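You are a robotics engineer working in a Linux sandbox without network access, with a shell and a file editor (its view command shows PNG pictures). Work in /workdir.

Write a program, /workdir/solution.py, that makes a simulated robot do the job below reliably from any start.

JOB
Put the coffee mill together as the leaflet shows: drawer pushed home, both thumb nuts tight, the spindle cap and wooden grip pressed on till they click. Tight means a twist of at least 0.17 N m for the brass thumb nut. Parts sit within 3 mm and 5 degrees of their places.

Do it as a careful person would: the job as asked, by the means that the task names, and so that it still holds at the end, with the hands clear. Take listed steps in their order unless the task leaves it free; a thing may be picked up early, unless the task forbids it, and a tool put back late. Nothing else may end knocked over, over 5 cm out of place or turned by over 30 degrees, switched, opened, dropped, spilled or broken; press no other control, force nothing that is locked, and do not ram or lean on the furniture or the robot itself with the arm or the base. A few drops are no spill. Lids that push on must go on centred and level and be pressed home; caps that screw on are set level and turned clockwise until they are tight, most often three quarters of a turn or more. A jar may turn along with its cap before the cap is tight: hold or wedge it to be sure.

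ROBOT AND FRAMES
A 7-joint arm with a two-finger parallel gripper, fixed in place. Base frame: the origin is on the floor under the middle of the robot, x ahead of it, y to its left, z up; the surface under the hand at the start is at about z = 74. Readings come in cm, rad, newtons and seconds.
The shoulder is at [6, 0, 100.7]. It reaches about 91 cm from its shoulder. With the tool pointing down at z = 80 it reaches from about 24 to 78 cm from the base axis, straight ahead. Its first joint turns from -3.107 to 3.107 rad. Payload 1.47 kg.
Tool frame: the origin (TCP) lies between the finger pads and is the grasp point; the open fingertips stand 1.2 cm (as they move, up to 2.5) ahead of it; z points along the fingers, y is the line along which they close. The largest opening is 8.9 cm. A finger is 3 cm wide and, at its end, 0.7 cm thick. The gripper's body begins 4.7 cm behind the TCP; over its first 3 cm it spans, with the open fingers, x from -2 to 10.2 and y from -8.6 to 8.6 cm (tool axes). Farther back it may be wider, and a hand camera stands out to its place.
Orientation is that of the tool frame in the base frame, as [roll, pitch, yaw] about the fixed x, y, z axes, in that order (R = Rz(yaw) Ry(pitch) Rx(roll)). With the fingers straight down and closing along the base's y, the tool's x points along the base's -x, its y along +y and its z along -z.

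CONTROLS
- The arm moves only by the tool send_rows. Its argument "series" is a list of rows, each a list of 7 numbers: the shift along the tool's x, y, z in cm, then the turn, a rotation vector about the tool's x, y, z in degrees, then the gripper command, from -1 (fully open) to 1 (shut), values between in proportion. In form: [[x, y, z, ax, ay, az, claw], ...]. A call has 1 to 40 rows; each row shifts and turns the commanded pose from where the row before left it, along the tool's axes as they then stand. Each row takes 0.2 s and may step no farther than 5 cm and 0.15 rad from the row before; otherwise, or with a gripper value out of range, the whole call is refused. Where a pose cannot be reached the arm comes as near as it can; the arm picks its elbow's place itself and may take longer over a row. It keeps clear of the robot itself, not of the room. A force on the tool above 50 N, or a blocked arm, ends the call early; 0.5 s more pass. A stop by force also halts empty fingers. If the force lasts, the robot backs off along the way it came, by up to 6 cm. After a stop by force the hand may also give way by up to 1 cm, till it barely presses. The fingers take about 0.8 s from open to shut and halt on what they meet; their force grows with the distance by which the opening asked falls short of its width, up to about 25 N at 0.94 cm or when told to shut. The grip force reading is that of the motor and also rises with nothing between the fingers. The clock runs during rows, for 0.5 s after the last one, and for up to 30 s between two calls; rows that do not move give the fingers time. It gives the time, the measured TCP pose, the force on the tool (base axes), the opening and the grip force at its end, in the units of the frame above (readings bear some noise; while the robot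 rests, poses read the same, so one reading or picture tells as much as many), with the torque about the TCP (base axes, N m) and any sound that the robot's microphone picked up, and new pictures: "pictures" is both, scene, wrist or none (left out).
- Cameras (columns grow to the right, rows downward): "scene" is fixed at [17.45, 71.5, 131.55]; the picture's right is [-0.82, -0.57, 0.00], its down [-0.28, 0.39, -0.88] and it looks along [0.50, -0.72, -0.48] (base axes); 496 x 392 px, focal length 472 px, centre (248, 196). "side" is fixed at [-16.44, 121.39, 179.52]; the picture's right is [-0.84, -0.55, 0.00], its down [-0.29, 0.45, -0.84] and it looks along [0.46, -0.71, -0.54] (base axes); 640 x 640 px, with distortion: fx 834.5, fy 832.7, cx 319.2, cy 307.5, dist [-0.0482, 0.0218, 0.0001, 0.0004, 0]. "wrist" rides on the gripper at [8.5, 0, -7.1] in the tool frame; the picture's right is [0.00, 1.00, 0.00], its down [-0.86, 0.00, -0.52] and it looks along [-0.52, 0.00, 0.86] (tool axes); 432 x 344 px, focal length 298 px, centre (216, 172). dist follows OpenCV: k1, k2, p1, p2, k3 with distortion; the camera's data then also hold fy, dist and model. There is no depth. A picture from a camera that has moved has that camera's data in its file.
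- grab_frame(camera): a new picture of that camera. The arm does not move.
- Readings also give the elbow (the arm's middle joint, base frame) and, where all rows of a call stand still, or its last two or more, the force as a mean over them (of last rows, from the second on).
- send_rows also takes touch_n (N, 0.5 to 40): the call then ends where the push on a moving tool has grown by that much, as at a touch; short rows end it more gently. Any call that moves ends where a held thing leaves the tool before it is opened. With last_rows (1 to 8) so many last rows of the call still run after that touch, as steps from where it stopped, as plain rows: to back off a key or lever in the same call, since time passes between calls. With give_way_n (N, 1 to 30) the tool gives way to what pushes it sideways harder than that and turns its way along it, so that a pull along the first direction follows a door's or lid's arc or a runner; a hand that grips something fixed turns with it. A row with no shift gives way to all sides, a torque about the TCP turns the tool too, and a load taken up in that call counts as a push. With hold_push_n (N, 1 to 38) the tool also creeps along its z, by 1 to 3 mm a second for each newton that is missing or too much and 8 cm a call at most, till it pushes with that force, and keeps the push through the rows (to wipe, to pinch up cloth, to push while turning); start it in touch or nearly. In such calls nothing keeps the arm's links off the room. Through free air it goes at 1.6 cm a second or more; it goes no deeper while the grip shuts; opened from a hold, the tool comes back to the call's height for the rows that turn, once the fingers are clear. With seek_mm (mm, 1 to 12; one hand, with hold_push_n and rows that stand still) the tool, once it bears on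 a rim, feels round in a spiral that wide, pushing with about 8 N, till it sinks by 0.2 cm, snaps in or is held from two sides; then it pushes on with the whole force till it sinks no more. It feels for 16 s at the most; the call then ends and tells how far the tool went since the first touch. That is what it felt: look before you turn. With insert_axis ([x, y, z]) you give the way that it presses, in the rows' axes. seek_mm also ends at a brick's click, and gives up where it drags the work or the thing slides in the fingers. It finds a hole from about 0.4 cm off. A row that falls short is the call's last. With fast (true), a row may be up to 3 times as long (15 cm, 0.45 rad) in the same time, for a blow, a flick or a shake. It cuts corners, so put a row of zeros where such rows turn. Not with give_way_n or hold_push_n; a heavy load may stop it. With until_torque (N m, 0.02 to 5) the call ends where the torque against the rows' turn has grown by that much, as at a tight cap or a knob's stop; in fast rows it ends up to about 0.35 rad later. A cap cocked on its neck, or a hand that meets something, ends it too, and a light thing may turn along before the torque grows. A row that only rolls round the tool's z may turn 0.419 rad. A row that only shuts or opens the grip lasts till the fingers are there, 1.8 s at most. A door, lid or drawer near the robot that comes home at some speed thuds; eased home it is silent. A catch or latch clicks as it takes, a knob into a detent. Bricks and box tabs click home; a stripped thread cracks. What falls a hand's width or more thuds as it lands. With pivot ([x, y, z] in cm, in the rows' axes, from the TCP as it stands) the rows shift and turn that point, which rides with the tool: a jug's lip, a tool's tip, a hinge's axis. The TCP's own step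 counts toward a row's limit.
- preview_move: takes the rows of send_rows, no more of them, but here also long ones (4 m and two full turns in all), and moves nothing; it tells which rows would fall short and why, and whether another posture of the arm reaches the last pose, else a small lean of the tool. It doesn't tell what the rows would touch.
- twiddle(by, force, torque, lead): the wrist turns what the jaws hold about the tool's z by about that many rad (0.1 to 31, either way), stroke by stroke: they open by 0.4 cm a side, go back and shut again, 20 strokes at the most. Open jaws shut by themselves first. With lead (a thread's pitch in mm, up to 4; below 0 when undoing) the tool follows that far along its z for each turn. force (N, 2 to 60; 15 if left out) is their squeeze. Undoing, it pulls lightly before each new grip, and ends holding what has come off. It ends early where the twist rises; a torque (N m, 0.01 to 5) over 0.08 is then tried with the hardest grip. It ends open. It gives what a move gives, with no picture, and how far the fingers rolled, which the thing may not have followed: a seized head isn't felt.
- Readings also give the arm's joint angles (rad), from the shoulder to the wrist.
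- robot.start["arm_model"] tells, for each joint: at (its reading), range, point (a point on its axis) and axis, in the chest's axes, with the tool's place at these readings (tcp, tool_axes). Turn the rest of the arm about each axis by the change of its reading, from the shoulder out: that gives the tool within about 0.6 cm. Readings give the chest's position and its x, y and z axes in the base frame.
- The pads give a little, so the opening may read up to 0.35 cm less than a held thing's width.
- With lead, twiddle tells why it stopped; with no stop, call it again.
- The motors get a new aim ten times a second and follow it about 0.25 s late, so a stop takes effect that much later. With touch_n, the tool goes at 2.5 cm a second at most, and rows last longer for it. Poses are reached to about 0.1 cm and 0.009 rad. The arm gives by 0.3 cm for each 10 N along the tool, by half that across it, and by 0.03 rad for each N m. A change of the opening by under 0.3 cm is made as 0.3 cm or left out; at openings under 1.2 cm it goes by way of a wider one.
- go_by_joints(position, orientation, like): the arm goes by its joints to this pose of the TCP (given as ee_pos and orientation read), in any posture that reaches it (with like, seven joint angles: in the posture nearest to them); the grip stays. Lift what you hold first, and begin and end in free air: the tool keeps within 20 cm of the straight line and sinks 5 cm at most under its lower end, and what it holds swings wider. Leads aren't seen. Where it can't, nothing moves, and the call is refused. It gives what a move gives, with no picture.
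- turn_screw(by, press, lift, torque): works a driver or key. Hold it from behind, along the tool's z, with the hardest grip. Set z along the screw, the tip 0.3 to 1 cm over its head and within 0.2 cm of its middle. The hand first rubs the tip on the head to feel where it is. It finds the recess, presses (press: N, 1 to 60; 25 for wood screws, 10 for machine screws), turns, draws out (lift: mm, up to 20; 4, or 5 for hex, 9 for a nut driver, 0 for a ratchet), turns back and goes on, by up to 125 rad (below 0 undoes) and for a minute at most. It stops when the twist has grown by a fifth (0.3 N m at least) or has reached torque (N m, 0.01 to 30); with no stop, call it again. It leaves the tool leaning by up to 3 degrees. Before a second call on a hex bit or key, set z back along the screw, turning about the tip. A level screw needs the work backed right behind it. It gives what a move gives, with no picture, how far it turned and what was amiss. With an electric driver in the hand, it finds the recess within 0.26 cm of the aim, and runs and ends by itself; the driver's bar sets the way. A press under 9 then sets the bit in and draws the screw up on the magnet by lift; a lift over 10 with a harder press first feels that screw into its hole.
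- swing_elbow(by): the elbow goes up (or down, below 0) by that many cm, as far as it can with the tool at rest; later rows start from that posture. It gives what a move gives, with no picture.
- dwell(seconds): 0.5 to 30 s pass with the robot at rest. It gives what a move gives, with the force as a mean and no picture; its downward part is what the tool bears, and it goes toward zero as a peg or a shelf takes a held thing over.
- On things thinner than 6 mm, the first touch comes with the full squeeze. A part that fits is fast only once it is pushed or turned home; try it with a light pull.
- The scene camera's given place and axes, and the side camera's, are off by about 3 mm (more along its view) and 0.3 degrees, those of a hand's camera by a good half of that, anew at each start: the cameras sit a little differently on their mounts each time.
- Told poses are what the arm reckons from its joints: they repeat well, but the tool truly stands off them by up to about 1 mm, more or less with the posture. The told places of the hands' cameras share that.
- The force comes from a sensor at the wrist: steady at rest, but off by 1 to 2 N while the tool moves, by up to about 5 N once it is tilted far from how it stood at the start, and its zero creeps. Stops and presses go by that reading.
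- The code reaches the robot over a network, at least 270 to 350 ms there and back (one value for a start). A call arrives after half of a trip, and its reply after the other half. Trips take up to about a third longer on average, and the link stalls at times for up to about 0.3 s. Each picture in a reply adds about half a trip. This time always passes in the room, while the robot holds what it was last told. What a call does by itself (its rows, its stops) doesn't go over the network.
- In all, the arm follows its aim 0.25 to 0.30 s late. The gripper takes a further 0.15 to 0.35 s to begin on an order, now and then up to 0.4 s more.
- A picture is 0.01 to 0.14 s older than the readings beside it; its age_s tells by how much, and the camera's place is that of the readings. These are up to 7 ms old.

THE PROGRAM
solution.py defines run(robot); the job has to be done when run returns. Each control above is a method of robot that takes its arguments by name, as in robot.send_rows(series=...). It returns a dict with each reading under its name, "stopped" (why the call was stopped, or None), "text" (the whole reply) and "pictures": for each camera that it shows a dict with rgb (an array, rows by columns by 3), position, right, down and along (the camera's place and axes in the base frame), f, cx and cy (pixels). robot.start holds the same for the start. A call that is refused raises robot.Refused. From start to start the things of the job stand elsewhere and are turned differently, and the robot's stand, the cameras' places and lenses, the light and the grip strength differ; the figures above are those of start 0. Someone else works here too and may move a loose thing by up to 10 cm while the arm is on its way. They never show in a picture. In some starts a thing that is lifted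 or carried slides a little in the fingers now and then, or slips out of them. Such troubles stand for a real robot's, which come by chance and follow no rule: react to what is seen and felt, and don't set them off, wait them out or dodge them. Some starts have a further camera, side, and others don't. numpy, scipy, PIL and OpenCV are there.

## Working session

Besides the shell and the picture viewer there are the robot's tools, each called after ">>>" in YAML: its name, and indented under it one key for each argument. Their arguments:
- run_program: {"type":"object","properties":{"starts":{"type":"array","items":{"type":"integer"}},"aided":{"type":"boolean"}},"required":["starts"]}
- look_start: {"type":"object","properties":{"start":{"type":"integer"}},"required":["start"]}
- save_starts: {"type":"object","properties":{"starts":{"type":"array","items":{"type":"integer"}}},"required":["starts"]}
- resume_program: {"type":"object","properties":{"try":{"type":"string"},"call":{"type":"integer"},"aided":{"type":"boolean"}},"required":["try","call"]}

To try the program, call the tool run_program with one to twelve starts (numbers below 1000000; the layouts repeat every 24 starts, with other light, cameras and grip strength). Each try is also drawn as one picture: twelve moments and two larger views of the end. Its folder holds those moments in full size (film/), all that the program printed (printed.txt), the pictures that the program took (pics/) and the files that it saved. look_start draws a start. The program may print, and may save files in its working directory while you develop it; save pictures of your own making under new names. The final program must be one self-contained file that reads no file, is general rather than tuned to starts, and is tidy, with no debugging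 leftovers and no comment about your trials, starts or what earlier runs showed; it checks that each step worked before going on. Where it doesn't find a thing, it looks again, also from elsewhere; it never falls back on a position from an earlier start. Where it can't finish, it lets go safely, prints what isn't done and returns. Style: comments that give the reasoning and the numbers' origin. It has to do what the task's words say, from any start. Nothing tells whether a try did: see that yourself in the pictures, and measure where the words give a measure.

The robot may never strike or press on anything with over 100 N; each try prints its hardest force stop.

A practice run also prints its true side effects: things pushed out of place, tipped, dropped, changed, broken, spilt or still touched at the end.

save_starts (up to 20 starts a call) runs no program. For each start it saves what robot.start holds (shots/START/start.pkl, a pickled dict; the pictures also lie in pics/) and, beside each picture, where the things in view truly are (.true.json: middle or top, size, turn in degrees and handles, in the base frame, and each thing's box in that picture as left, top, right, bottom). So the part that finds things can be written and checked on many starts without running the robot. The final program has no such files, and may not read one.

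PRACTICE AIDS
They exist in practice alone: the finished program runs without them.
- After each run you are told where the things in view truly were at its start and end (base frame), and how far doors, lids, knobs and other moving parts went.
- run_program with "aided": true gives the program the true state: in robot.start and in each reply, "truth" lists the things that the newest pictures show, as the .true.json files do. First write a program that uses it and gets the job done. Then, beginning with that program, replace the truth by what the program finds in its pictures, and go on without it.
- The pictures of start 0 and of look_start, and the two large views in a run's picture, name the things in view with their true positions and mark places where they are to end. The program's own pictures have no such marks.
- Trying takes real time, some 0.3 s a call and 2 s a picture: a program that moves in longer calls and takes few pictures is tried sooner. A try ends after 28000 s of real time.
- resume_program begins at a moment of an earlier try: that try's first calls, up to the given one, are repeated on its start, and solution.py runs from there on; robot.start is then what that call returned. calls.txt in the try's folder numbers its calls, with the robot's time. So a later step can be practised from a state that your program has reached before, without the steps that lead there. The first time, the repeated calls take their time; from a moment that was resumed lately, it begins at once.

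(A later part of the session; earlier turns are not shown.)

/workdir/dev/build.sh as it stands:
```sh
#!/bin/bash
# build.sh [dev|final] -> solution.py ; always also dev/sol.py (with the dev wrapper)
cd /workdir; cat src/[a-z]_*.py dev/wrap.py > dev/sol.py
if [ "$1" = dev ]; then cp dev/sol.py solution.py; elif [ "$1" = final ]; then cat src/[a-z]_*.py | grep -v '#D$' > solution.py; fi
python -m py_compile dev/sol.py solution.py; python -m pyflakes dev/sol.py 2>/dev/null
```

```bash
cd /workdir; cat src/e_find.py | sed -n 1,340p
```

```text
# ---------------------------------------------------------------- finding things

# Ranges of View.tint for each kind of surface: lowest and highest of its three numbers.
GREEN = (-0.55, -0.05, -0.7), (-0.25, 0.2, 0.7)
BLACK = (-0.6, -0.1, -9), (0.05, 0.6, -0.85)
STEEL = (-0.6, 0.13, -1.6), (-0.08, 0.6, 1.2)
DULL_STEEL = (-0.6, -0.15, -1.8), (0.0, 0.6, -0.05)   # it mirrors the board or the table
BRASS = (-0.35, -3, -1.8), (0.32, -0.1, 1.2)
PALE_BRASS = (-0.35, -3, -1.8), (0.13, -0.05, 1.2)
BRONZE = (0.12, -1.2, -1.8), (0.5, -0.1, 1.2)
RED = (0.36, -0.1, -1.2), (1.2, 0.5, 1.0)
OAK = (-0.1, -0.18, -1.2), (0.1, 0.18, 0.8)
WOOD = (-0.15, -0.7, -1.6), (0.35, 0.15, 0.7)

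# Turns that lay a part on a side, on its head, on a lid's knob and edge, or on the crank's pin.
SIDES = [(X, 90), (X, -90), (Y, 90), (Y, -90), (X, 180), (X, 135), (X, -140), (X + Y, -150), (X - Y, -150), (Y, -168)]

GRID = np.stack(np.meshgrid(np.arange(24, 97, 0.5), np.arange(-80, 80, 0.5), indexing="ij"), -1)    # over the table


def within(tints, colour):
    return ((tints > colour[0]) & (tints < colour[1])).all(-1)


def lattice(reach, step, right=X, up=Y):
    """Offsets that fill a disc in the plane of two directions."""
    line = np.arange(-(reach // step), reach // step + 0.5) * step
    offsets = (line[:, None, None] * right + line[:, None] * up).reshape(-1, 3)
    return offsets[length(offsets) <= reach + 1e-6]


def tilt_of(pose):
    return float(angle_between(pose[:3, 2], Z))


class Part(Thing):
    """A part of the mill, with the places where the fingers can pinch it.  It looks the
    same at `spins` turns round its axis (0: at every turn), and with `flips` also
    upside down.  Fallen over, it leans by `lies` degrees."""

    def __init__(self, name, shape, colour, pinches, spins=0, flips=False, lies=90):
        super().__init__(shape)
        self.name, self.colour, self.pinches = name, colour, tuple(pinches)
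        self.spins, self.flips, self.lies = spins, flips, lies
        self.last = None        # where it was last known to be
        self.moves = 0          # how often it was moved to get a better grasp
        self.rakes = 0          # how often no grasp got at it
        self.misses = 0         # how often in a row it was sought in vain
        self.phantoms = []      # where it seemed to be, till the fingers closed on nothing
        self.seat = None        # its place in the mill's frame, once it is on the mill

    def lose(self):
        self.last, self.pose, self.seat = self.middle, None, None

    def alike(self, pose):
        """The poses that can't be told from this one."""
        sides = [np.eye(4)] + self.flips * [turn(Y, 180, self.shape.middle)]
        yaws = range(0, 360, 360 // (self.spins or 24))
        return np.array([pose @ turn(Z, yaw) @ side for side in sides for yaw in yaws])

    def settle(self):
        """A fit tells a small part's lean only to a few degrees, so one that nearly
        stands or lies flat is taken to do so."""
        tilt = tilt_of(self.pose)
        for flat in (0, 180) + (90,) * (self.lies == 90):
            if self.shape.size < 2.5 and abs(flat - tilt) < 6.5:
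                self.pose = turn(np.cross(Z, self.pose[:3, 2]), flat - tilt, self.middle) @ self.pose

    def likelihood(self, pose):
        """Most parts stand upright, or nearly so on a board's edge; few lean oddly."""
        tilt = min(tilt_of(pose), 180 - tilt_of(pose)) if self.flips else tilt_of(pose)
        return 1.0 if tilt < 20 else 0.95 if abs(tilt - self.lies) < 15 else 0.85

    def attitudes(self, upright):
        """Turns to try in a search, so close together that no edge is over 3 mm off."""
        step = min(20, np.degrees(0.6 / self.shape.size))

        def angles(span):
            return np.linspace(0, span, int(np.ceil(span / step)), False)

        if self.spins:
            sides = [(X, 0)] if upright else SIDES
            return [turn(Z, yaw) @ turn(*side) for side in sides for yaw in angles(360 / self.spins)]
        if upright:             # a wide part may stand with one side on a board's edge
            wide = self.shape.bounds[1, 0] > 1.9
            return [np.eye(4)] + [turn(Z, yaw) @ turn(Y, 11) for yaw in range(0, 360, 30) if wide]
        tilts = np.r_[angles(90)[1:], 90, [] if self.flips else 180 - angles(90)]
        return [turn(Z, yaw / max(0.02, np.sin(np.radians(tilt)))) @ turn(Y, tilt)
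                for tilt in tilts for yaw in angles(360 * max(0.02, np.sin(np.radians(tilt))))]


def colour_share(views, colours, z, things=()):
    """For each point of the grid at a height, the share of pictures that show it in
    one of these colours, and the number of pictures that show it past the things."""
    points = np.dstack([GRID, np.full(GRID.shape[:2], z)])
    right, seen = np.zeros(GRID.shape[:2]), np.zeros(GRID.shape[:2])
    for view in views:
        pixels = view.project(points)[0]
        shown, tints = view.pick(view.area_beside(things), pixels), view.tint(pixels)
        seen += shown
        right += shown & np.any([within(tints, colour) for colour in colours], 0)
    return right / np.maximum(seen, 1), seen


def patches(mask, least):
    """The grid points of each patch that covers so many square cm, the largest first."""
    labels, count = ndimage.label(ndimage.binary_opening(mask, iterations=2))
    found = [GRID[labels == number + 1] for number in range(count)]
    return sorted((np.float32(patch) for patch in found if len(patch) / 4 > least), key=len, reverse=True)


def learn_table_tint(lens, views):
    """Most of what the pictures show is the table, whose wood is redder than green and greener than blue."""
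    lens.table_tint = np.zeros(3)
    points = np.c_[GRID[::4, ::4].reshape(-1, 2), np.full(GRID[::4, ::4, 0].size, TABLE)]
    tints = np.concatenate([view.tint(view.project(points[view.shows(points)])[0]) for view in views])
    lens.table_tint = np.median(tints[tints[:, 0] - tints[:, 1] > 0.2], 0)


def find_boards(views):
    """The two largest green patches, the left one first."""
    green = patches(colour_share(views, [GREEN], TABLE + BOARD)[0] > 0.3, 300)[:2]
    if len(green) < 2:
        raise Trouble("the two boards with the parts are not in sight")
    boards = []
    for shape, patch in zip((LEFT_BOARD, RIGHT_BOARD), sorted(green, key=lambda patch: -patch[:, 1].mean())):
        middle, _, yaw = cv2.minAreaRect(patch)
        boards.append(Thing(shape, shift(*middle, TABLE) @ turn(Z, wrap(yaw, 90))))
        fit(boards[-1], nearest_views(views, boards[-1].middle, 9), doubt=STANDING, reaches=(12, 8, 5, 3))
    return boards


def find_leaflet(views, board):
    """The leaflet's foot runs along the far edge of the right board."""
    pose, offsets = shift(*board.pose[:2, 3], TABLE) @ shift(16.3, -3), lattice(6, 0.3)
    scores = sum(view.sweep(LEAFLET, pose, offsets) for view in nearest_views(views, pose[:3, 3] + 8 * Z, 5))
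    return Thing(LEAFLET, shift(*offsets[scores.argmax()]) @ pose)


def find_clutter(views, things):
    """Things such as cloths that have no part in the job: patches in neither the table's
    nor the boards' colour, and larger than any part.  Each is boxed in 4 cm high."""
    share, seen = colour_share(views, [OAK, GREEN], TABLE + 1, things)
    foreign = ndimage.gaussian_filter(np.float32((share < 0.3) & (seen > 0)), 2.5) > 0.6
    outlines = [cv2.convexHull(patch)[:, 0] for patch in patches(foreign, 160)]
    return [Thing(Shape(Solid(outline, (0, 4))), shift(z=TABLE)) for outline in outlines]


def find_mill(views):
    """The mill has the only wide black disc; its edges then tell how it is turned."""
    disc = np.float32(length(np.dstack(np.mgrid[-8:9, -8:9])) < 8.5)
    blackness = cv2.filter2D(colour_share(views, [BLACK], TABLE + 9.3)[0], -1, disc / disc.sum())
    place = np.array([*GRID.reshape(-1, 2)[blackness.argmax()], TABLE])
    views, offsets = nearest_views(views, place + 9 * Z, 7), lattice(1.5, 0.3)
    scores = np.array([sum(view.sweep(MILL, shift(*place) @ turn(Z, yaw), offsets) for view in views)
                       for yaw in range(0, 180, 3)])
    yaw, offset = np.unravel_index(scores.argmax(), scores.shape)
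    mill = Thing(MILL, shift(*place + offsets[offset]) @ turn(Z, 3 * yaw))
    if face_front(mill, views) < 0.35:
        raise Trouble("the mill is not in sight")
    return mill


def face_front(mill, views):
    """Only the drawer's opening and the wider foot tell the mill's front from its back."""
    other = Thing(MILL, mill.pose @ turn(Z, 180))
    scores = [fit(thing, views, doubt=STANDING, reaches=(8, 5, 3, 2)) for thing in (mill, other)]
    if scores[1] > scores[0]:
        mill.pose = other.pose
    return max(scores)


def nearest_views(views, point, count):
    """The pictures that look most nearly at a point."""
    return sorted(views, key=lambda view: angle_between(point - view.camera[:3, 3], view.camera[:3, 2])
                  + 30 * ~view.shows(point))[:count]


def seeds(part, views, things, z, homes, count, earlier=()):
    """Places at a height where sharp edges crowd that have the part's colour on one side, belong to none of
    the things known, and are new since any earlier pictures.  Those near one of its likely homes come first."""
    crowd, seen = np.zeros(GRID.shape[:2]), np.zeros(GRID.shape[:2])
    boards = [thing for thing in things if SLAB in thing.shape.solids]
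    for view in views:
        free = view.area_beside(thing for thing in things if thing not in boards and thing.middle[2] > z - 1.2)
        pixels, normals = view.edges
        sides = [within(view.tint(pixels + side * normals), part.colour) for side in (2, -2)]
        pixels = pixels[view.pick(free, pixels) & (sides[0] | sides[1])]
        points = view.on_level(pixels, z)
        worth = view.project(points)[1] / view.focal
        for board in boards:
            worth *= np.abs(SLAB.distance(carry(inverse(board.pose), points) * [1, 1, 0] + 0.4 * Z) - 0.1) > 0.49
        if earlier:
            twin = min(earlier, key=lambda other: length(other.camera[:3, 3] - view.camera[:3, 3]))
            worth *= view.pick(view.change(twin), pixels)
        crowd += np.histogram2d(*points[:, :2].T, [np.r_[line, 99] - 0.25 for line in (GRID[:, 0, 0], GRID[0, :, 1])],
                                weights=worth)[0]
        seen += view.shows(np.dstack([GRID, np.full(GRID.shape[:2], z)]))
    size = min(part.shape.size, 4.5)
    crowd = ndimage.gaussian_filter(crowd / (seen + 0.5), 1.4 * size)
    peaks = (crowd == ndimage.maximum_filter(crowd, int(3 * size) | 1)) & (crowd > 0.003)
    away = np.min([length(GRID[peaks] - home[:2]) for home in homes], 0)
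    return [np.array([*place, z]) for place in GRID[peaks][np.argsort(-crowd[peaks] / (1 + (away / 28) ** 4))[:count]]]


def colour_of(thing, views, others):
    tints = [np.zeros((0, 3))]
    for view in views:
        points = carry(thing.pose, thing.shape.core)
        points = points[view.shows(points)]
        tints.append(view.tint(view.project(points[~hidden(points, view.camera[:3, 3], others)])[0]))
    tints = np.concatenate(tints)
    return np.median(tints, 0) if len(tints) else np.full(3, 9.0)


def standoff(thing, others):
    """How far a thing is from touching anything; less than nothing if it is sunk into something."""
    skin = carry(thing.pose, thing.shape.skin)
    return min([skin[:, 2].min() - TABLE] + [other.distance(skin).min() for other in neighbours(thing, others)])


def neighbours(thing, others):
    return [other for other in others
            if length(other.middle - thing.middle) < other.shape.radius + thing.shape.radius + 1]


def belief(part, pose, views, others):
    """The score of a pose.  It counts for nothing inside something or in mid air, for less if most of it
    is hidden, and for less the more its colour is off; metal mirrors what is round it, so a little is no fault."""
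    guess, core = Thing(part.shape, pose), carry(pose, part.shape.core)
    views, gap = nearest_views(views, guess.middle, 5), standoff(guess, others)
    shared = sum(np.mean(other.distance(core) < -0.05)
                 for other in neighbours(guess, others) if isinstance(other, Part))
    if abs(gap) > 0.7 or shared > 0.1:
        return 0.0
    tint = colour_of(guess, views, others)
    off = length((tint - np.clip(tint, *part.colour)) / (0.15, 0.15, 0.4))
    found, total = evidence(guess, views, others)
    worth = found / max(total, 0.5 * evidence(guess, views)[1]) * (1 - 0.5 * gap ** 2)
    if core[:, 2].min() > TABLE + 8:    # on the mill it may lean anyhow, lies in shadow and mirrors dark wood
        return worth * np.exp(-(off / (5 + part.misses)) ** 2)
    return worth * part.likelihood(pose) * np.exp(-(off / (1 + part.misses)) ** 2)


def way_up(part, views, others):
    """A nut or a bush that stands on its head also fits the pictures upright, with its boss sunk out of
    sight.  So both ways up are fitted, and judged by the edges that they explain and by how they rest."""
    band, found = (part.pinches[0].foot + part.pinches[0].top) / 2, []
    for start in (part.pose, part.pose @ turn(Y, 180, band)):
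        guess = Thing(part.shape, start)
        fit(guess, views, others, (0.3, 0.3, 0.3, 5, 5, 5), reaches=(3, 2, 1.5))
        shown, total = evidence(guess, views, others)
        found.append((shown - total / 2 - 150 * min(abs(standoff(guess, others)), 0.4), guess.pose))
    LOG("way_up", part.name, round(tilt_of(part.pose)), round(found[1][0] - found[0][0]))  #D
    return found[1][1] if found[1][0] > found[0][0] else part.pose


def best_shift(shape, pose, views, offsets, held=False):
    scores = np.mean([view.sweep(shape, pose, offsets, held) for view in views], 0)
    return scores.max(), shift(*offsets[scores.argmax()]) @ pose


def first(pair):
    return pair[0]


def guesses(part, seed, views, upright):
    """The poses near a seed that the pictures speak for most."""
    size = part.shape.size
    views, offsets = nearest_views(views, seed, 4), lattice(0.7 + 0.9 * size, 0.2 + 0.025 * size)
    found = []
    for attitude in part.attitudes(upright):
        height = -carry(attitude, part.shape.skin - part.shape.middle)[:, 2].min()
        pose = shift(*seed + (height - 0.9) * Z) @ attitude @ shift(*-part.shape.middle)
        found.append(best_shift(part.shape, pose, views[:2 if size > 4 else 1], offsets))
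    best = []
    for _, pose in sorted(found, key=first)[-10:]:
        # One picture leaves the distance open: slide along its line of sight till the others agree.
        sight = unit(carry(pose, part.shape.middle) - views[0].camera[:3, 3])
        worth, pose = best_shift(part.shape, pose, views, np.arange(-2, 2.1, 0.2)[:, None] * sight)
        best.append((worth * part.likelihood(pose), pose))
    return best


def climb(shape, pose, views):
    """Better a guess in steps that are wide enough to get past a neighbouring edge."""
    cube = 0.2 * np.array(list(itertools.product(range(-3, 4), repeat=3)))
    step = min(12, np.degrees(0.4 / shape.size))
    worth, pose = best_shift(shape, pose, views, cube)
    for _ in range(4):
        middle = carry(pose, shape.middle)
        turned = max((best_shift(shape, turn(axis, sign * step, middle) @ pose, views, cube[length(cube) < 0.45])
                      for axis in (X, Y, Z) for sign in (1, -1)), key=first)
        if turned[0] < worth + 0.005:
            break
        worth, pose = turned
    return pose


def locate(part, views, others, places, upright, fits=6):
    """Search pictures for a part at some places, upright or in all other attitudes.
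    Gives the best score and its pose."""
    best, rough = (0.0, None), [guess for seed in places for guess in guesses(part, seed, views, upright)]
    for _, pose in sorted(rough, key=first)[::-1][:fits]:
        nearest = nearest_views(views, carry(pose, part.shape.middle), 5)
        guess = Thing(part.shape, climb(part.shape, pose, nearest[:4]))
        fit(guess, nearest, others, (1, 1, 0.3, 15, 15, 15), reaches=(4, 2.5, 2, 1.5))
        best = max(best, (belief(part, guess.pose, views, others), guess.pose), key=first)
        if best[0] > 0.75:
            break
    return best


# True fits score 0.55 to 0.9.  Chance edges get up to 0.4, and a wrong shape on a real thing up to 0.55.
SURE, CLEAR, FAIR = 0.64, 0.55, 0.42


def find_parts(parts, views, things, homes):
    """Give each of these parts its pose, if the pictures show it.  The clear cases
    are settled first, so that a doubtful one can't take the place of another part."""
    things, hopes = list(things), {part: (0.0, None) for part in parts}

    def settle(part, least):
        if hopes[part][0] > least:
            hopes[part] = belief(part, hopes[part][1], views, things), hopes[part][1]
        if hopes[part][0] > least:
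            part.pose = hopes.pop(part)[1]
            things.append(part)

    for upright, least in ((True, SURE), (True, SURE - 0.08), (False, SURE)):
        for part in list(hopes):
            count = int(np.clip((28 if upright else 12) / part.shape.size, 3, 14))
            places = seeds(part, views, things, TABLE + 1.5, homes, count)
            hopes[part] = max(hopes[part], locate(part, views, things, places, upright), key=first)
            settle(part, least if part.shape.size > 4 else SURE)    # a long outline seldom fits by chance
    for part in sorted(hopes, key=lambda part: -hopes[part][0]):
        settle(part, FAIR)
```

```bash
cd /workdir; bash dev/build.sh final; awk 'length>120 {print FILENAME": "FNR": "length}' solution.py; python tmp/unused.py | grep -v shadows; wc solution.py; grep -n "LOG\|SHOW\|CHECKPOINT\|open(" solution.py; cat src/d_view.py
```

```text
unused run
press unread {'step'}
[]
undefined in_line {'sight', 'middle', 'spread'}
undefined settle {'things', 'views', 'hopes'}
  2585  17358 138987 solution.py


# ---------------------------------------------------------------- pictures

class Thing:
    """A shape at a pose; the pose is None while nobody knows where it is."""

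    def __init__(self, shape, pose=None):
        self.shape, self.pose = shape, pose

    @property
    def middle(self):
        return carry(self.pose, self.shape.middle)

    def distance(self, points):
        return self.shape.distance(carry(inverse(self.pose), points))


def told_camera(picture):
    pose = shift(*picture["position"])
    pose[:3, :3] = Rotation.from_matrix(
        np.transpose([picture["right"], picture["down"], picture["along"]])).as_matrix()
    return pose


class Lens:
    """Where the wrist camera is told to sit on the hand, by how much it is off,
    and how it renders the table's colour."""

    def __init__(self, picture, tool):
        self.mount = inverse(tool) @ told_camera(picture)
        self.error = np.eye(4)
        self.table_tint = np.zeros(3)


class View:
    """One picture of the wrist camera, with its sharp edges."""

    BINS = 8                    # edge directions that the coarse search tells apart
    TWIST = 2.5                 # an edge that is 23 degrees askew counts as 2 px away

    def __init__(self, picture, lens, opening):
        self.rgb, self.lens, self.opening = picture["rgb"], lens, opening
        self.told = told_camera(picture)
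        self.focal = picture["f"]
        self.centre = np.array([picture["cx"], picture["cy"]]) - 0.5
        self.size = np.array(self.rgb.shape[1::-1])
        self.tool = self.told @ inverse(lens.mount)

    @property
    def camera(self):
        return self.told @ self.lens.error

    def project(self, points):
        """Pixels of points, and their depths."""
        camera = self.camera
        local = (points - camera[:3, 3]) @ camera[:3, :3]
        depth = np.maximum(local[..., 2], 1e-3)
        return self.centre + self.focal * local[..., :2] / depth[..., None], depth

    def across(self, points, directions):
        """For bits of edge: the unit normal in the picture, and by how many
        pixels they move along it for a shift by 1 cm along x, y and z."""
        camera = self.camera
        sight = points - camera[:3, 3]
        plane = np.cross(sight, directions)
        local = plane @ camera[:3, :2]
        scale = np.maximum(length(local), 1e-9)[..., None]
        return local / scale, plane / scale * self.focal / (sight @ camera[:3, 2])[..., None]

    def framed(self, pixels):
        return ((pixels > 3) & (pixels < self.size - 4)).all(-1)

    @cached_property
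    def open_area(self):
        """The pixels that the fingers leave free, less the picture's rim."""
        mask = np.pad(np.ones(self.size[::-1] - 2, np.uint8), 1)
        for finger in fingers(round(self.opening, 1), 0.15).solids:
            corners = np.array([(*c, z) for c in finger.loops[0] for z in finger.heights])
            pixels = self.project(carry(self.tool @ finger.at, corners))[0]
            cv2.fillConvexPoly(mask, cv2.convexHull(np.int32(np.clip(pixels, -9000, 9000))), 0)
        return mask.astype(bool)

    def area_beside(self, things):
        """The open pixels that are well clear of these things."""
        free = self.open_area.astype(np.uint8)
        for thing in things:
            pixels, depth = self.project(carry(thing.pose, thing.shape.skin))
            if depth.max() > 5:
                hull = cv2.convexHull(np.int32(pixels[depth > 5]))
                cv2.polylines(cv2.fillConvexPoly(free, hull, 0), [hull], True, 0, 4)
        return free.astype(bool)

    def pick(self, image, pixels):
        u, v = np.moveaxis(np.clip(pixels + 0.5, 0, self.size - 1).astype(int), -1, 0)
        return image[v, u]

    def shows(self, points):
        pixels = self.project(points)[0]
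        return self.framed(pixels) & self.pick(self.open_area, pixels)

    def on_level(self, pixels, z):
        """The points at a height that pixels show."""
        camera = self.camera
        rays = np.c_[(pixels - self.centre) / self.focal, np.ones(len(pixels))] @ camera[:3, :3].T
        return camera[:3, 3] + rays * (z - camera[2, 3]) / np.minimum(rays[:, 2:], -0.05)

    def tint(self, pixels):
        """Colours as the logarithms of red to green, of blue to green and of the
        brightness, less those of the table: the camera's cast and gain drop out."""
        red, green, blue = np.moveaxis(np.log(self.pick(self.rgb, pixels) + 8.0), -1, 0)
        return np.stack([red - green, blue - green, (red + green + blue) / 3], -1) - self.lens.table_tint

    def change(self, earlier):
        """How much each pixel differs from a picture taken earlier from the same place.
        Noise and shifting light stay under 0.1; a thing that wasn't there gives 1."""
        pixels = np.dstack(np.meshgrid(*map(np.arange, self.size))).reshape(-1, 2)
        there = np.float32(earlier.project(self.on_level(pixels, TABLE))[0]).reshape(*self.size[::-1], 2)
        warped = cv2.remap(earlier.rgb, there, None, cv2.INTER_LINEAR, borderMode=cv2.BORDER_REPLICATE)
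        now, then = (np.log(cv2.GaussianBlur(np.float32(rgb), (0, 0), 1.5) + 8) for rgb in (self.rgb, warped))
        return np.minimum(length(now - then - np.median(now - then, (0, 1))) / 0.25, 1) ** 2

    @cached_property
    def edges(self):
        """Sharp edges to a fraction of a pixel, with their unit normals.  Shadows
        and the table's grain are soft, so they fail the test for a narrow peak."""
        smooth = cv2.GaussianBlur(self.rgb.astype(np.float32), (0, 0), 0.7)
        dx, dy = (cv2.Scharr(smooth, -1, *order, scale=1 / 32) for order in ((1, 0), (0, 1)))
        xx, xy, yy = ((a * b).mean(2) for a, b in ((dx, dx), (dx, dy), (dy, dy)))
        angle = np.arctan2(2 * xy, xx - yy) / 2
        strength = np.sqrt((xx + yy + np.hypot(xx - yy, 2 * xy)) / 2)
        v, u = np.nonzero(strength > max(2.0, 2.5 * np.median(strength)))
        pixels, peak = np.c_[u, v], strength[v, u]
        normals = np.c_[np.cos(angle[v, u]), np.sin(angle[v, u])]
        far_back, back, front, far_front = (ndimage.map_coordinates(
            strength, (pixels + step * normals).T[::-1], order=1, mode="nearest") for step in (-2.5, -1, 1, 2.5))
        keep = (peak >= back) & (peak > front) & (np.minimum(far_back, far_front) < 0.55 * peak)
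        offset = (back - front)[keep] / (2 * (back + front - 2 * peak)[keep])
        return pixels[keep] + offset[:, None] * normals[keep], normals[keep]

    def keyed(self, pixels, normals):
        """Pixels with two more coordinates for the edge's direction, whichever side is dark."""
        x, y = normals.T
        return np.c_[pixels, self.TWIST * (x * x - y * y), self.TWIST * 2 * x * y]

    @cached_property
    def tree(self):
        return cKDTree(self.keyed(*self.edges))

    def bin_of(self, normals):
        return np.arctan2(normals[..., 1], normals[..., 0]) / np.pi * self.BINS

    @cached_property
    def gaps(self):
        """For each direction, the distance to the next such edge in quarter pixels."""
        pixels, normals = self.edges
        maps = np.ones((self.BINS, *self.size[::-1]), np.uint8)
        for number, plane in enumerate(maps):
            u, v = np.clip(pixels + 0.5, 0, self.size - 1).astype(int)[
                np.abs(wrap(self.bin_of(normals) - number, self.BINS)) < 0.9].T
            plane[v, u] = 0
            plane[:] = np.minimum(4 * cv2.distanceTransform(plane, cv2.DIST_L2, 3), 255)
        return maps

    def outline(self, thing, others=(), held=False):
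        """The numbers of a thing's bits of edge that should show in this picture."""
        bits = thing.shape.edges[0]
        numbers = np.nonzero(facing(thing.shape, carry(inverse(thing.pose), self.camera[:3, 3])))[0]
        points = carry(thing.pose, bits[numbers, 0])
        if held:                # it lies between the fingers, not behind them
            others = [*others, Thing(fingers(round(self.opening, 1)), self.tool)]
        numbers = numbers[self.framed(self.project(points)[0]) if held else self.shows(points)]
        points = carry(thing.pose, bits[numbers, 0] + 0.04 * (bits[numbers, 2] + bits[numbers, 3]))
        return numbers[~hidden(points, self.camera[:3, 3], [thing, *others])]

    def sweep(self, shape, pose, offsets, held=False):
        """A quick and rough score for a shape at a pose, shifted by each of many offsets."""
        camera = self.camera
        bits = shape.edges[0][facing(shape, carry(inverse(pose), camera[:3, 3]))]
        bits = bits[::len(bits) // 80 + 1]
        points = carry(pose, bits[:, 0])
        bins = np.round(self.bin_of(self.across(points, bits[:, 1] @ pose[:3, :3].T)[0])).astype(int) % self.BINS
        local = np.float32(camera[:3, :3].T @ (points - camera[:3, 3]).T)[:, :, None] + np.float32(
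            camera[:3, :3].T @ offsets.T)[:, None]
        scale = np.float32(self.focal) / np.maximum(local[2], 1e-3)
        u, v = (np.clip(local[k] * scale + np.float32(self.centre[k] + 0.5), 0, self.size[k] - 1).astype(int)
                for k in (0, 1))
        gaps = self.gaps[bins[:, None], v, u] / (4 * scale)
        shown = self.open_area[v, u] | held & (v > 0) & (v < self.size[1] - 1)
        return np.where(shown, 1 / (1 + (gaps / 0.18) ** 2), 0.25).mean(0)     # an edge 1.8 mm off counts half

    def overlap(self, points, motion, span):
        """For each of some bits of edge, how many of them fall on the same spot of the same line."""
        pixels, normals = self.project(points)[0], unit(motion @ self.camera[:3, :2])
        across, along = (pixels @ way.T - np.sum(pixels * way, 1) for way in (normals, normals[:, ::-1] * [1, -1]))
        shares = np.exp(-(across / 2) ** 2) * np.maximum(0, 1 - np.abs(along) / (span[:, None] + 1e-6))
        return np.maximum(1, np.sum(shares * (np.abs(normals @ normals.T) > 0.9), 0))

    def match(self, thing, numbers, reach):
        """Pair bits of a thing's edge with the picture's edges.  Gives their places,
        their motion as in `across`, the pixels by which they miss, and their length in pixels."""
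        bits = thing.shape.edges[0][numbers]
        points, directions = carry(thing.pose, bits[:, 0]), bits[:, 1] @ thing.pose[:3, :3].T
        pixels = self.project(points)[0]
        normals, motion = self.across(points, directions)
        _, found = self.tree.query(self.keyed(pixels, normals), distance_upper_bound=np.hypot(reach, 2.2))
        lost = found == self.tree.n
        miss = np.sum((self.edges[0][np.where(lost, 0, found)] - pixels) * normals, 1)
        span = length(self.project(points + thing.shape.spacing * directions)[0] - pixels)
        return points, motion, np.where(lost, 99.0, miss), span


def hidden(points, eye, things):
    """Which points lie behind one of the things."""
    behind = np.zeros(len(points), bool)
    if not len(points):
        return behind
    middle = points.mean(0)
    spread, sight = length(points - middle).max(), eye - middle

    def in_line(centre, radius):
        along = np.clip((centre - middle) @ sight / (sight @ sight), 0, 1)
        return length(middle + along * sight - centre) < radius + spread * (1 - along) + 0.5

    for thing in things:
        if in_line(thing.middle, thing.shape.radius):
            back = inverse(thing.pose)
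            for solid in thing.shape.solids:
                if in_line(carry(thing.pose, solid.middle), solid.radius):
                    behind |= solid.blocks(carry(back, points), carry(back, eye))
    return behind


def facing(shape, eye):
    """Which bits of edge show toward an eye: creases with a face
    turned to it, and the outlines of round faces that bulge outward."""
    bits, sharp, hollow = shape.edges
    one, other = (np.einsum("nk,...nk->...n", bits[:, face], eye[..., None, :] - bits[:, 0]) > 0 for face in (2, 3))
    return np.where(sharp, one | other, (one != other) & ~hollow)


def weights(miss, span, reach):
    """Tukey's weights; each 4 px of edge count as one reading that is good to half a pixel."""
    return np.clip(1 - (miss / reach) ** 2, 0, 1) ** 2 * span


LOOSE = (3, 3, 3, 60, 60, 60)   # how far a pose may be off: cm along x, y, z and degrees round them
STANDING = (3, 3, 0.001, 0.001, 0.001, 60)


def fit(thing, views, others=(), doubt=LOOSE, axes=np.eye(4), reaches=(5, 3, 2, 1.5), held=False, pivot=None):
    """Move a thing till its edges lie on those in the pictures, and give its
    score.  `doubt` tells how far its present pose may be off, along `axes`."""
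    frame = np.kron(np.eye(2), axes[:3, :3])
    prior = frame @ np.diag(np.r_[doubt[:3], np.radians(doubt[3:])] ** -2.0) @ frame.T
    pivot = thing.shape.middle if pivot is None else pivot
    gone = np.zeros(6)
    for number, reach in enumerate(reaches):
        if number % 2 == 0:
            shown = [view.outline(thing, others, held) for view in views]
        for _ in range(3):
            about = carry(thing.pose, pivot)
            matrix, pull = prior.copy(), -prior @ gone
            for view, numbers in zip(views, shown):
                points, motion, miss, span = view.match(thing, numbers, reach)
                slope = np.c_[motion, np.cross(points - about, motion)]
                weighted = slope.T * weights(miss, span, reach) / max(1, reach / 1.5) ** 2
                matrix += weighted @ slope
                pull += weighted @ miss
            step = np.linalg.solve(matrix, pull)
            thing.pose = nudge(step, about) @ thing.pose
            gone += step
    return score(thing, views, others, held)


def evidence(thing, views, others=(), held=False):
    """How many pixels of a thing's visible edges the pictures show within about a pixel,
    and how many there are.  Little visible edge proves little: 10 px more count as missed."""
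    found, total = 0.0, 10.0
    for view in views:
        points, motion, miss, span = view.match(thing, view.outline(thing, others, held), 2.5)
        if held:                # else a plate would always seem to fit best edge-on
            span = span / view.overlap(points, motion, span)
        found += np.sum(span * np.exp(-(miss / 1.2) ** 2))
        total += span.sum()
    return found, total


def score(thing, views, others=(), held=False):
    return np.divide(*evidence(thing, views, others, held))


def calibrate(lens, views, things, others=()):
    """Find how the camera sits on its mount, together with the poses of large
    things that stand flat on the table and show from many sides.  The task puts
    the mount's error at about 2 mm and 0.2 degrees."""
    doubt = np.r_[[0.2] * 3, np.radians([0.2] * 3), np.tile([3, 3, 0.001, 1e-5, 1e-5, 1], len(things))]
    gone = np.zeros(len(doubt))
    gone[:6] = np.r_[lens.error[:3, 3], rotation_vector(lens.error)]
    shown = [(view, number, view.outline(thing, [t for t in others if t is not thing]))
             for view in views for number, thing in enumerate(things)]
    for reach in (6, 5, 4, 3, 3, 2, 2, 1.5, 1.5):
        matrix, pull = np.diag(doubt ** -2.0), -gone / doubt ** 2
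        for view, number, numbers in shown:
            points, motion, miss, span = view.match(things[number], numbers, reach)
            camera = view.camera
            slope = np.zeros((len(points), len(doubt)))
            slope[:, :6] = -np.c_[motion @ camera[:3, :3], np.cross(points - camera[:3, 3], motion) @ camera[:3, :3]]
            slope[:, 6 + 6 * number:12 + 6 * number] = np.c_[motion, np.cross(points - things[number].middle, motion)]
            # The edges of one picture share the arm's error, so together they count for less.
            weighted = slope.T * weights(miss, span, reach) / 20
            matrix += weighted @ slope
            pull += weighted @ miss
        step = np.linalg.solve(matrix, pull)
        gone += step
        lens.error = lens.error @ nudge(step[:6])
        for thing, own in zip(things, step[6:].reshape(-1, 6)):
            thing.pose = nudge(own, thing.middle) @ thing.pose
```

```bash
cd /workdir; rm -rf src_048b; cp -r src src_048b; echo "{'*':0.22,'nut':0.45,'bush':0.55,'cap':0.35}" > dev/stress.txt; bash dev/build.sh dev; tail -3 solution.py; df -h . | tail -1
```

```text
    except Exception:
        LOG(traceback.format_exc()); print('CRASH', traceback.format_exc()[-600:])
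    LOG('END cpu', round(time.process_time()))
/dev/vda        252G   15G   67G  18% /
```

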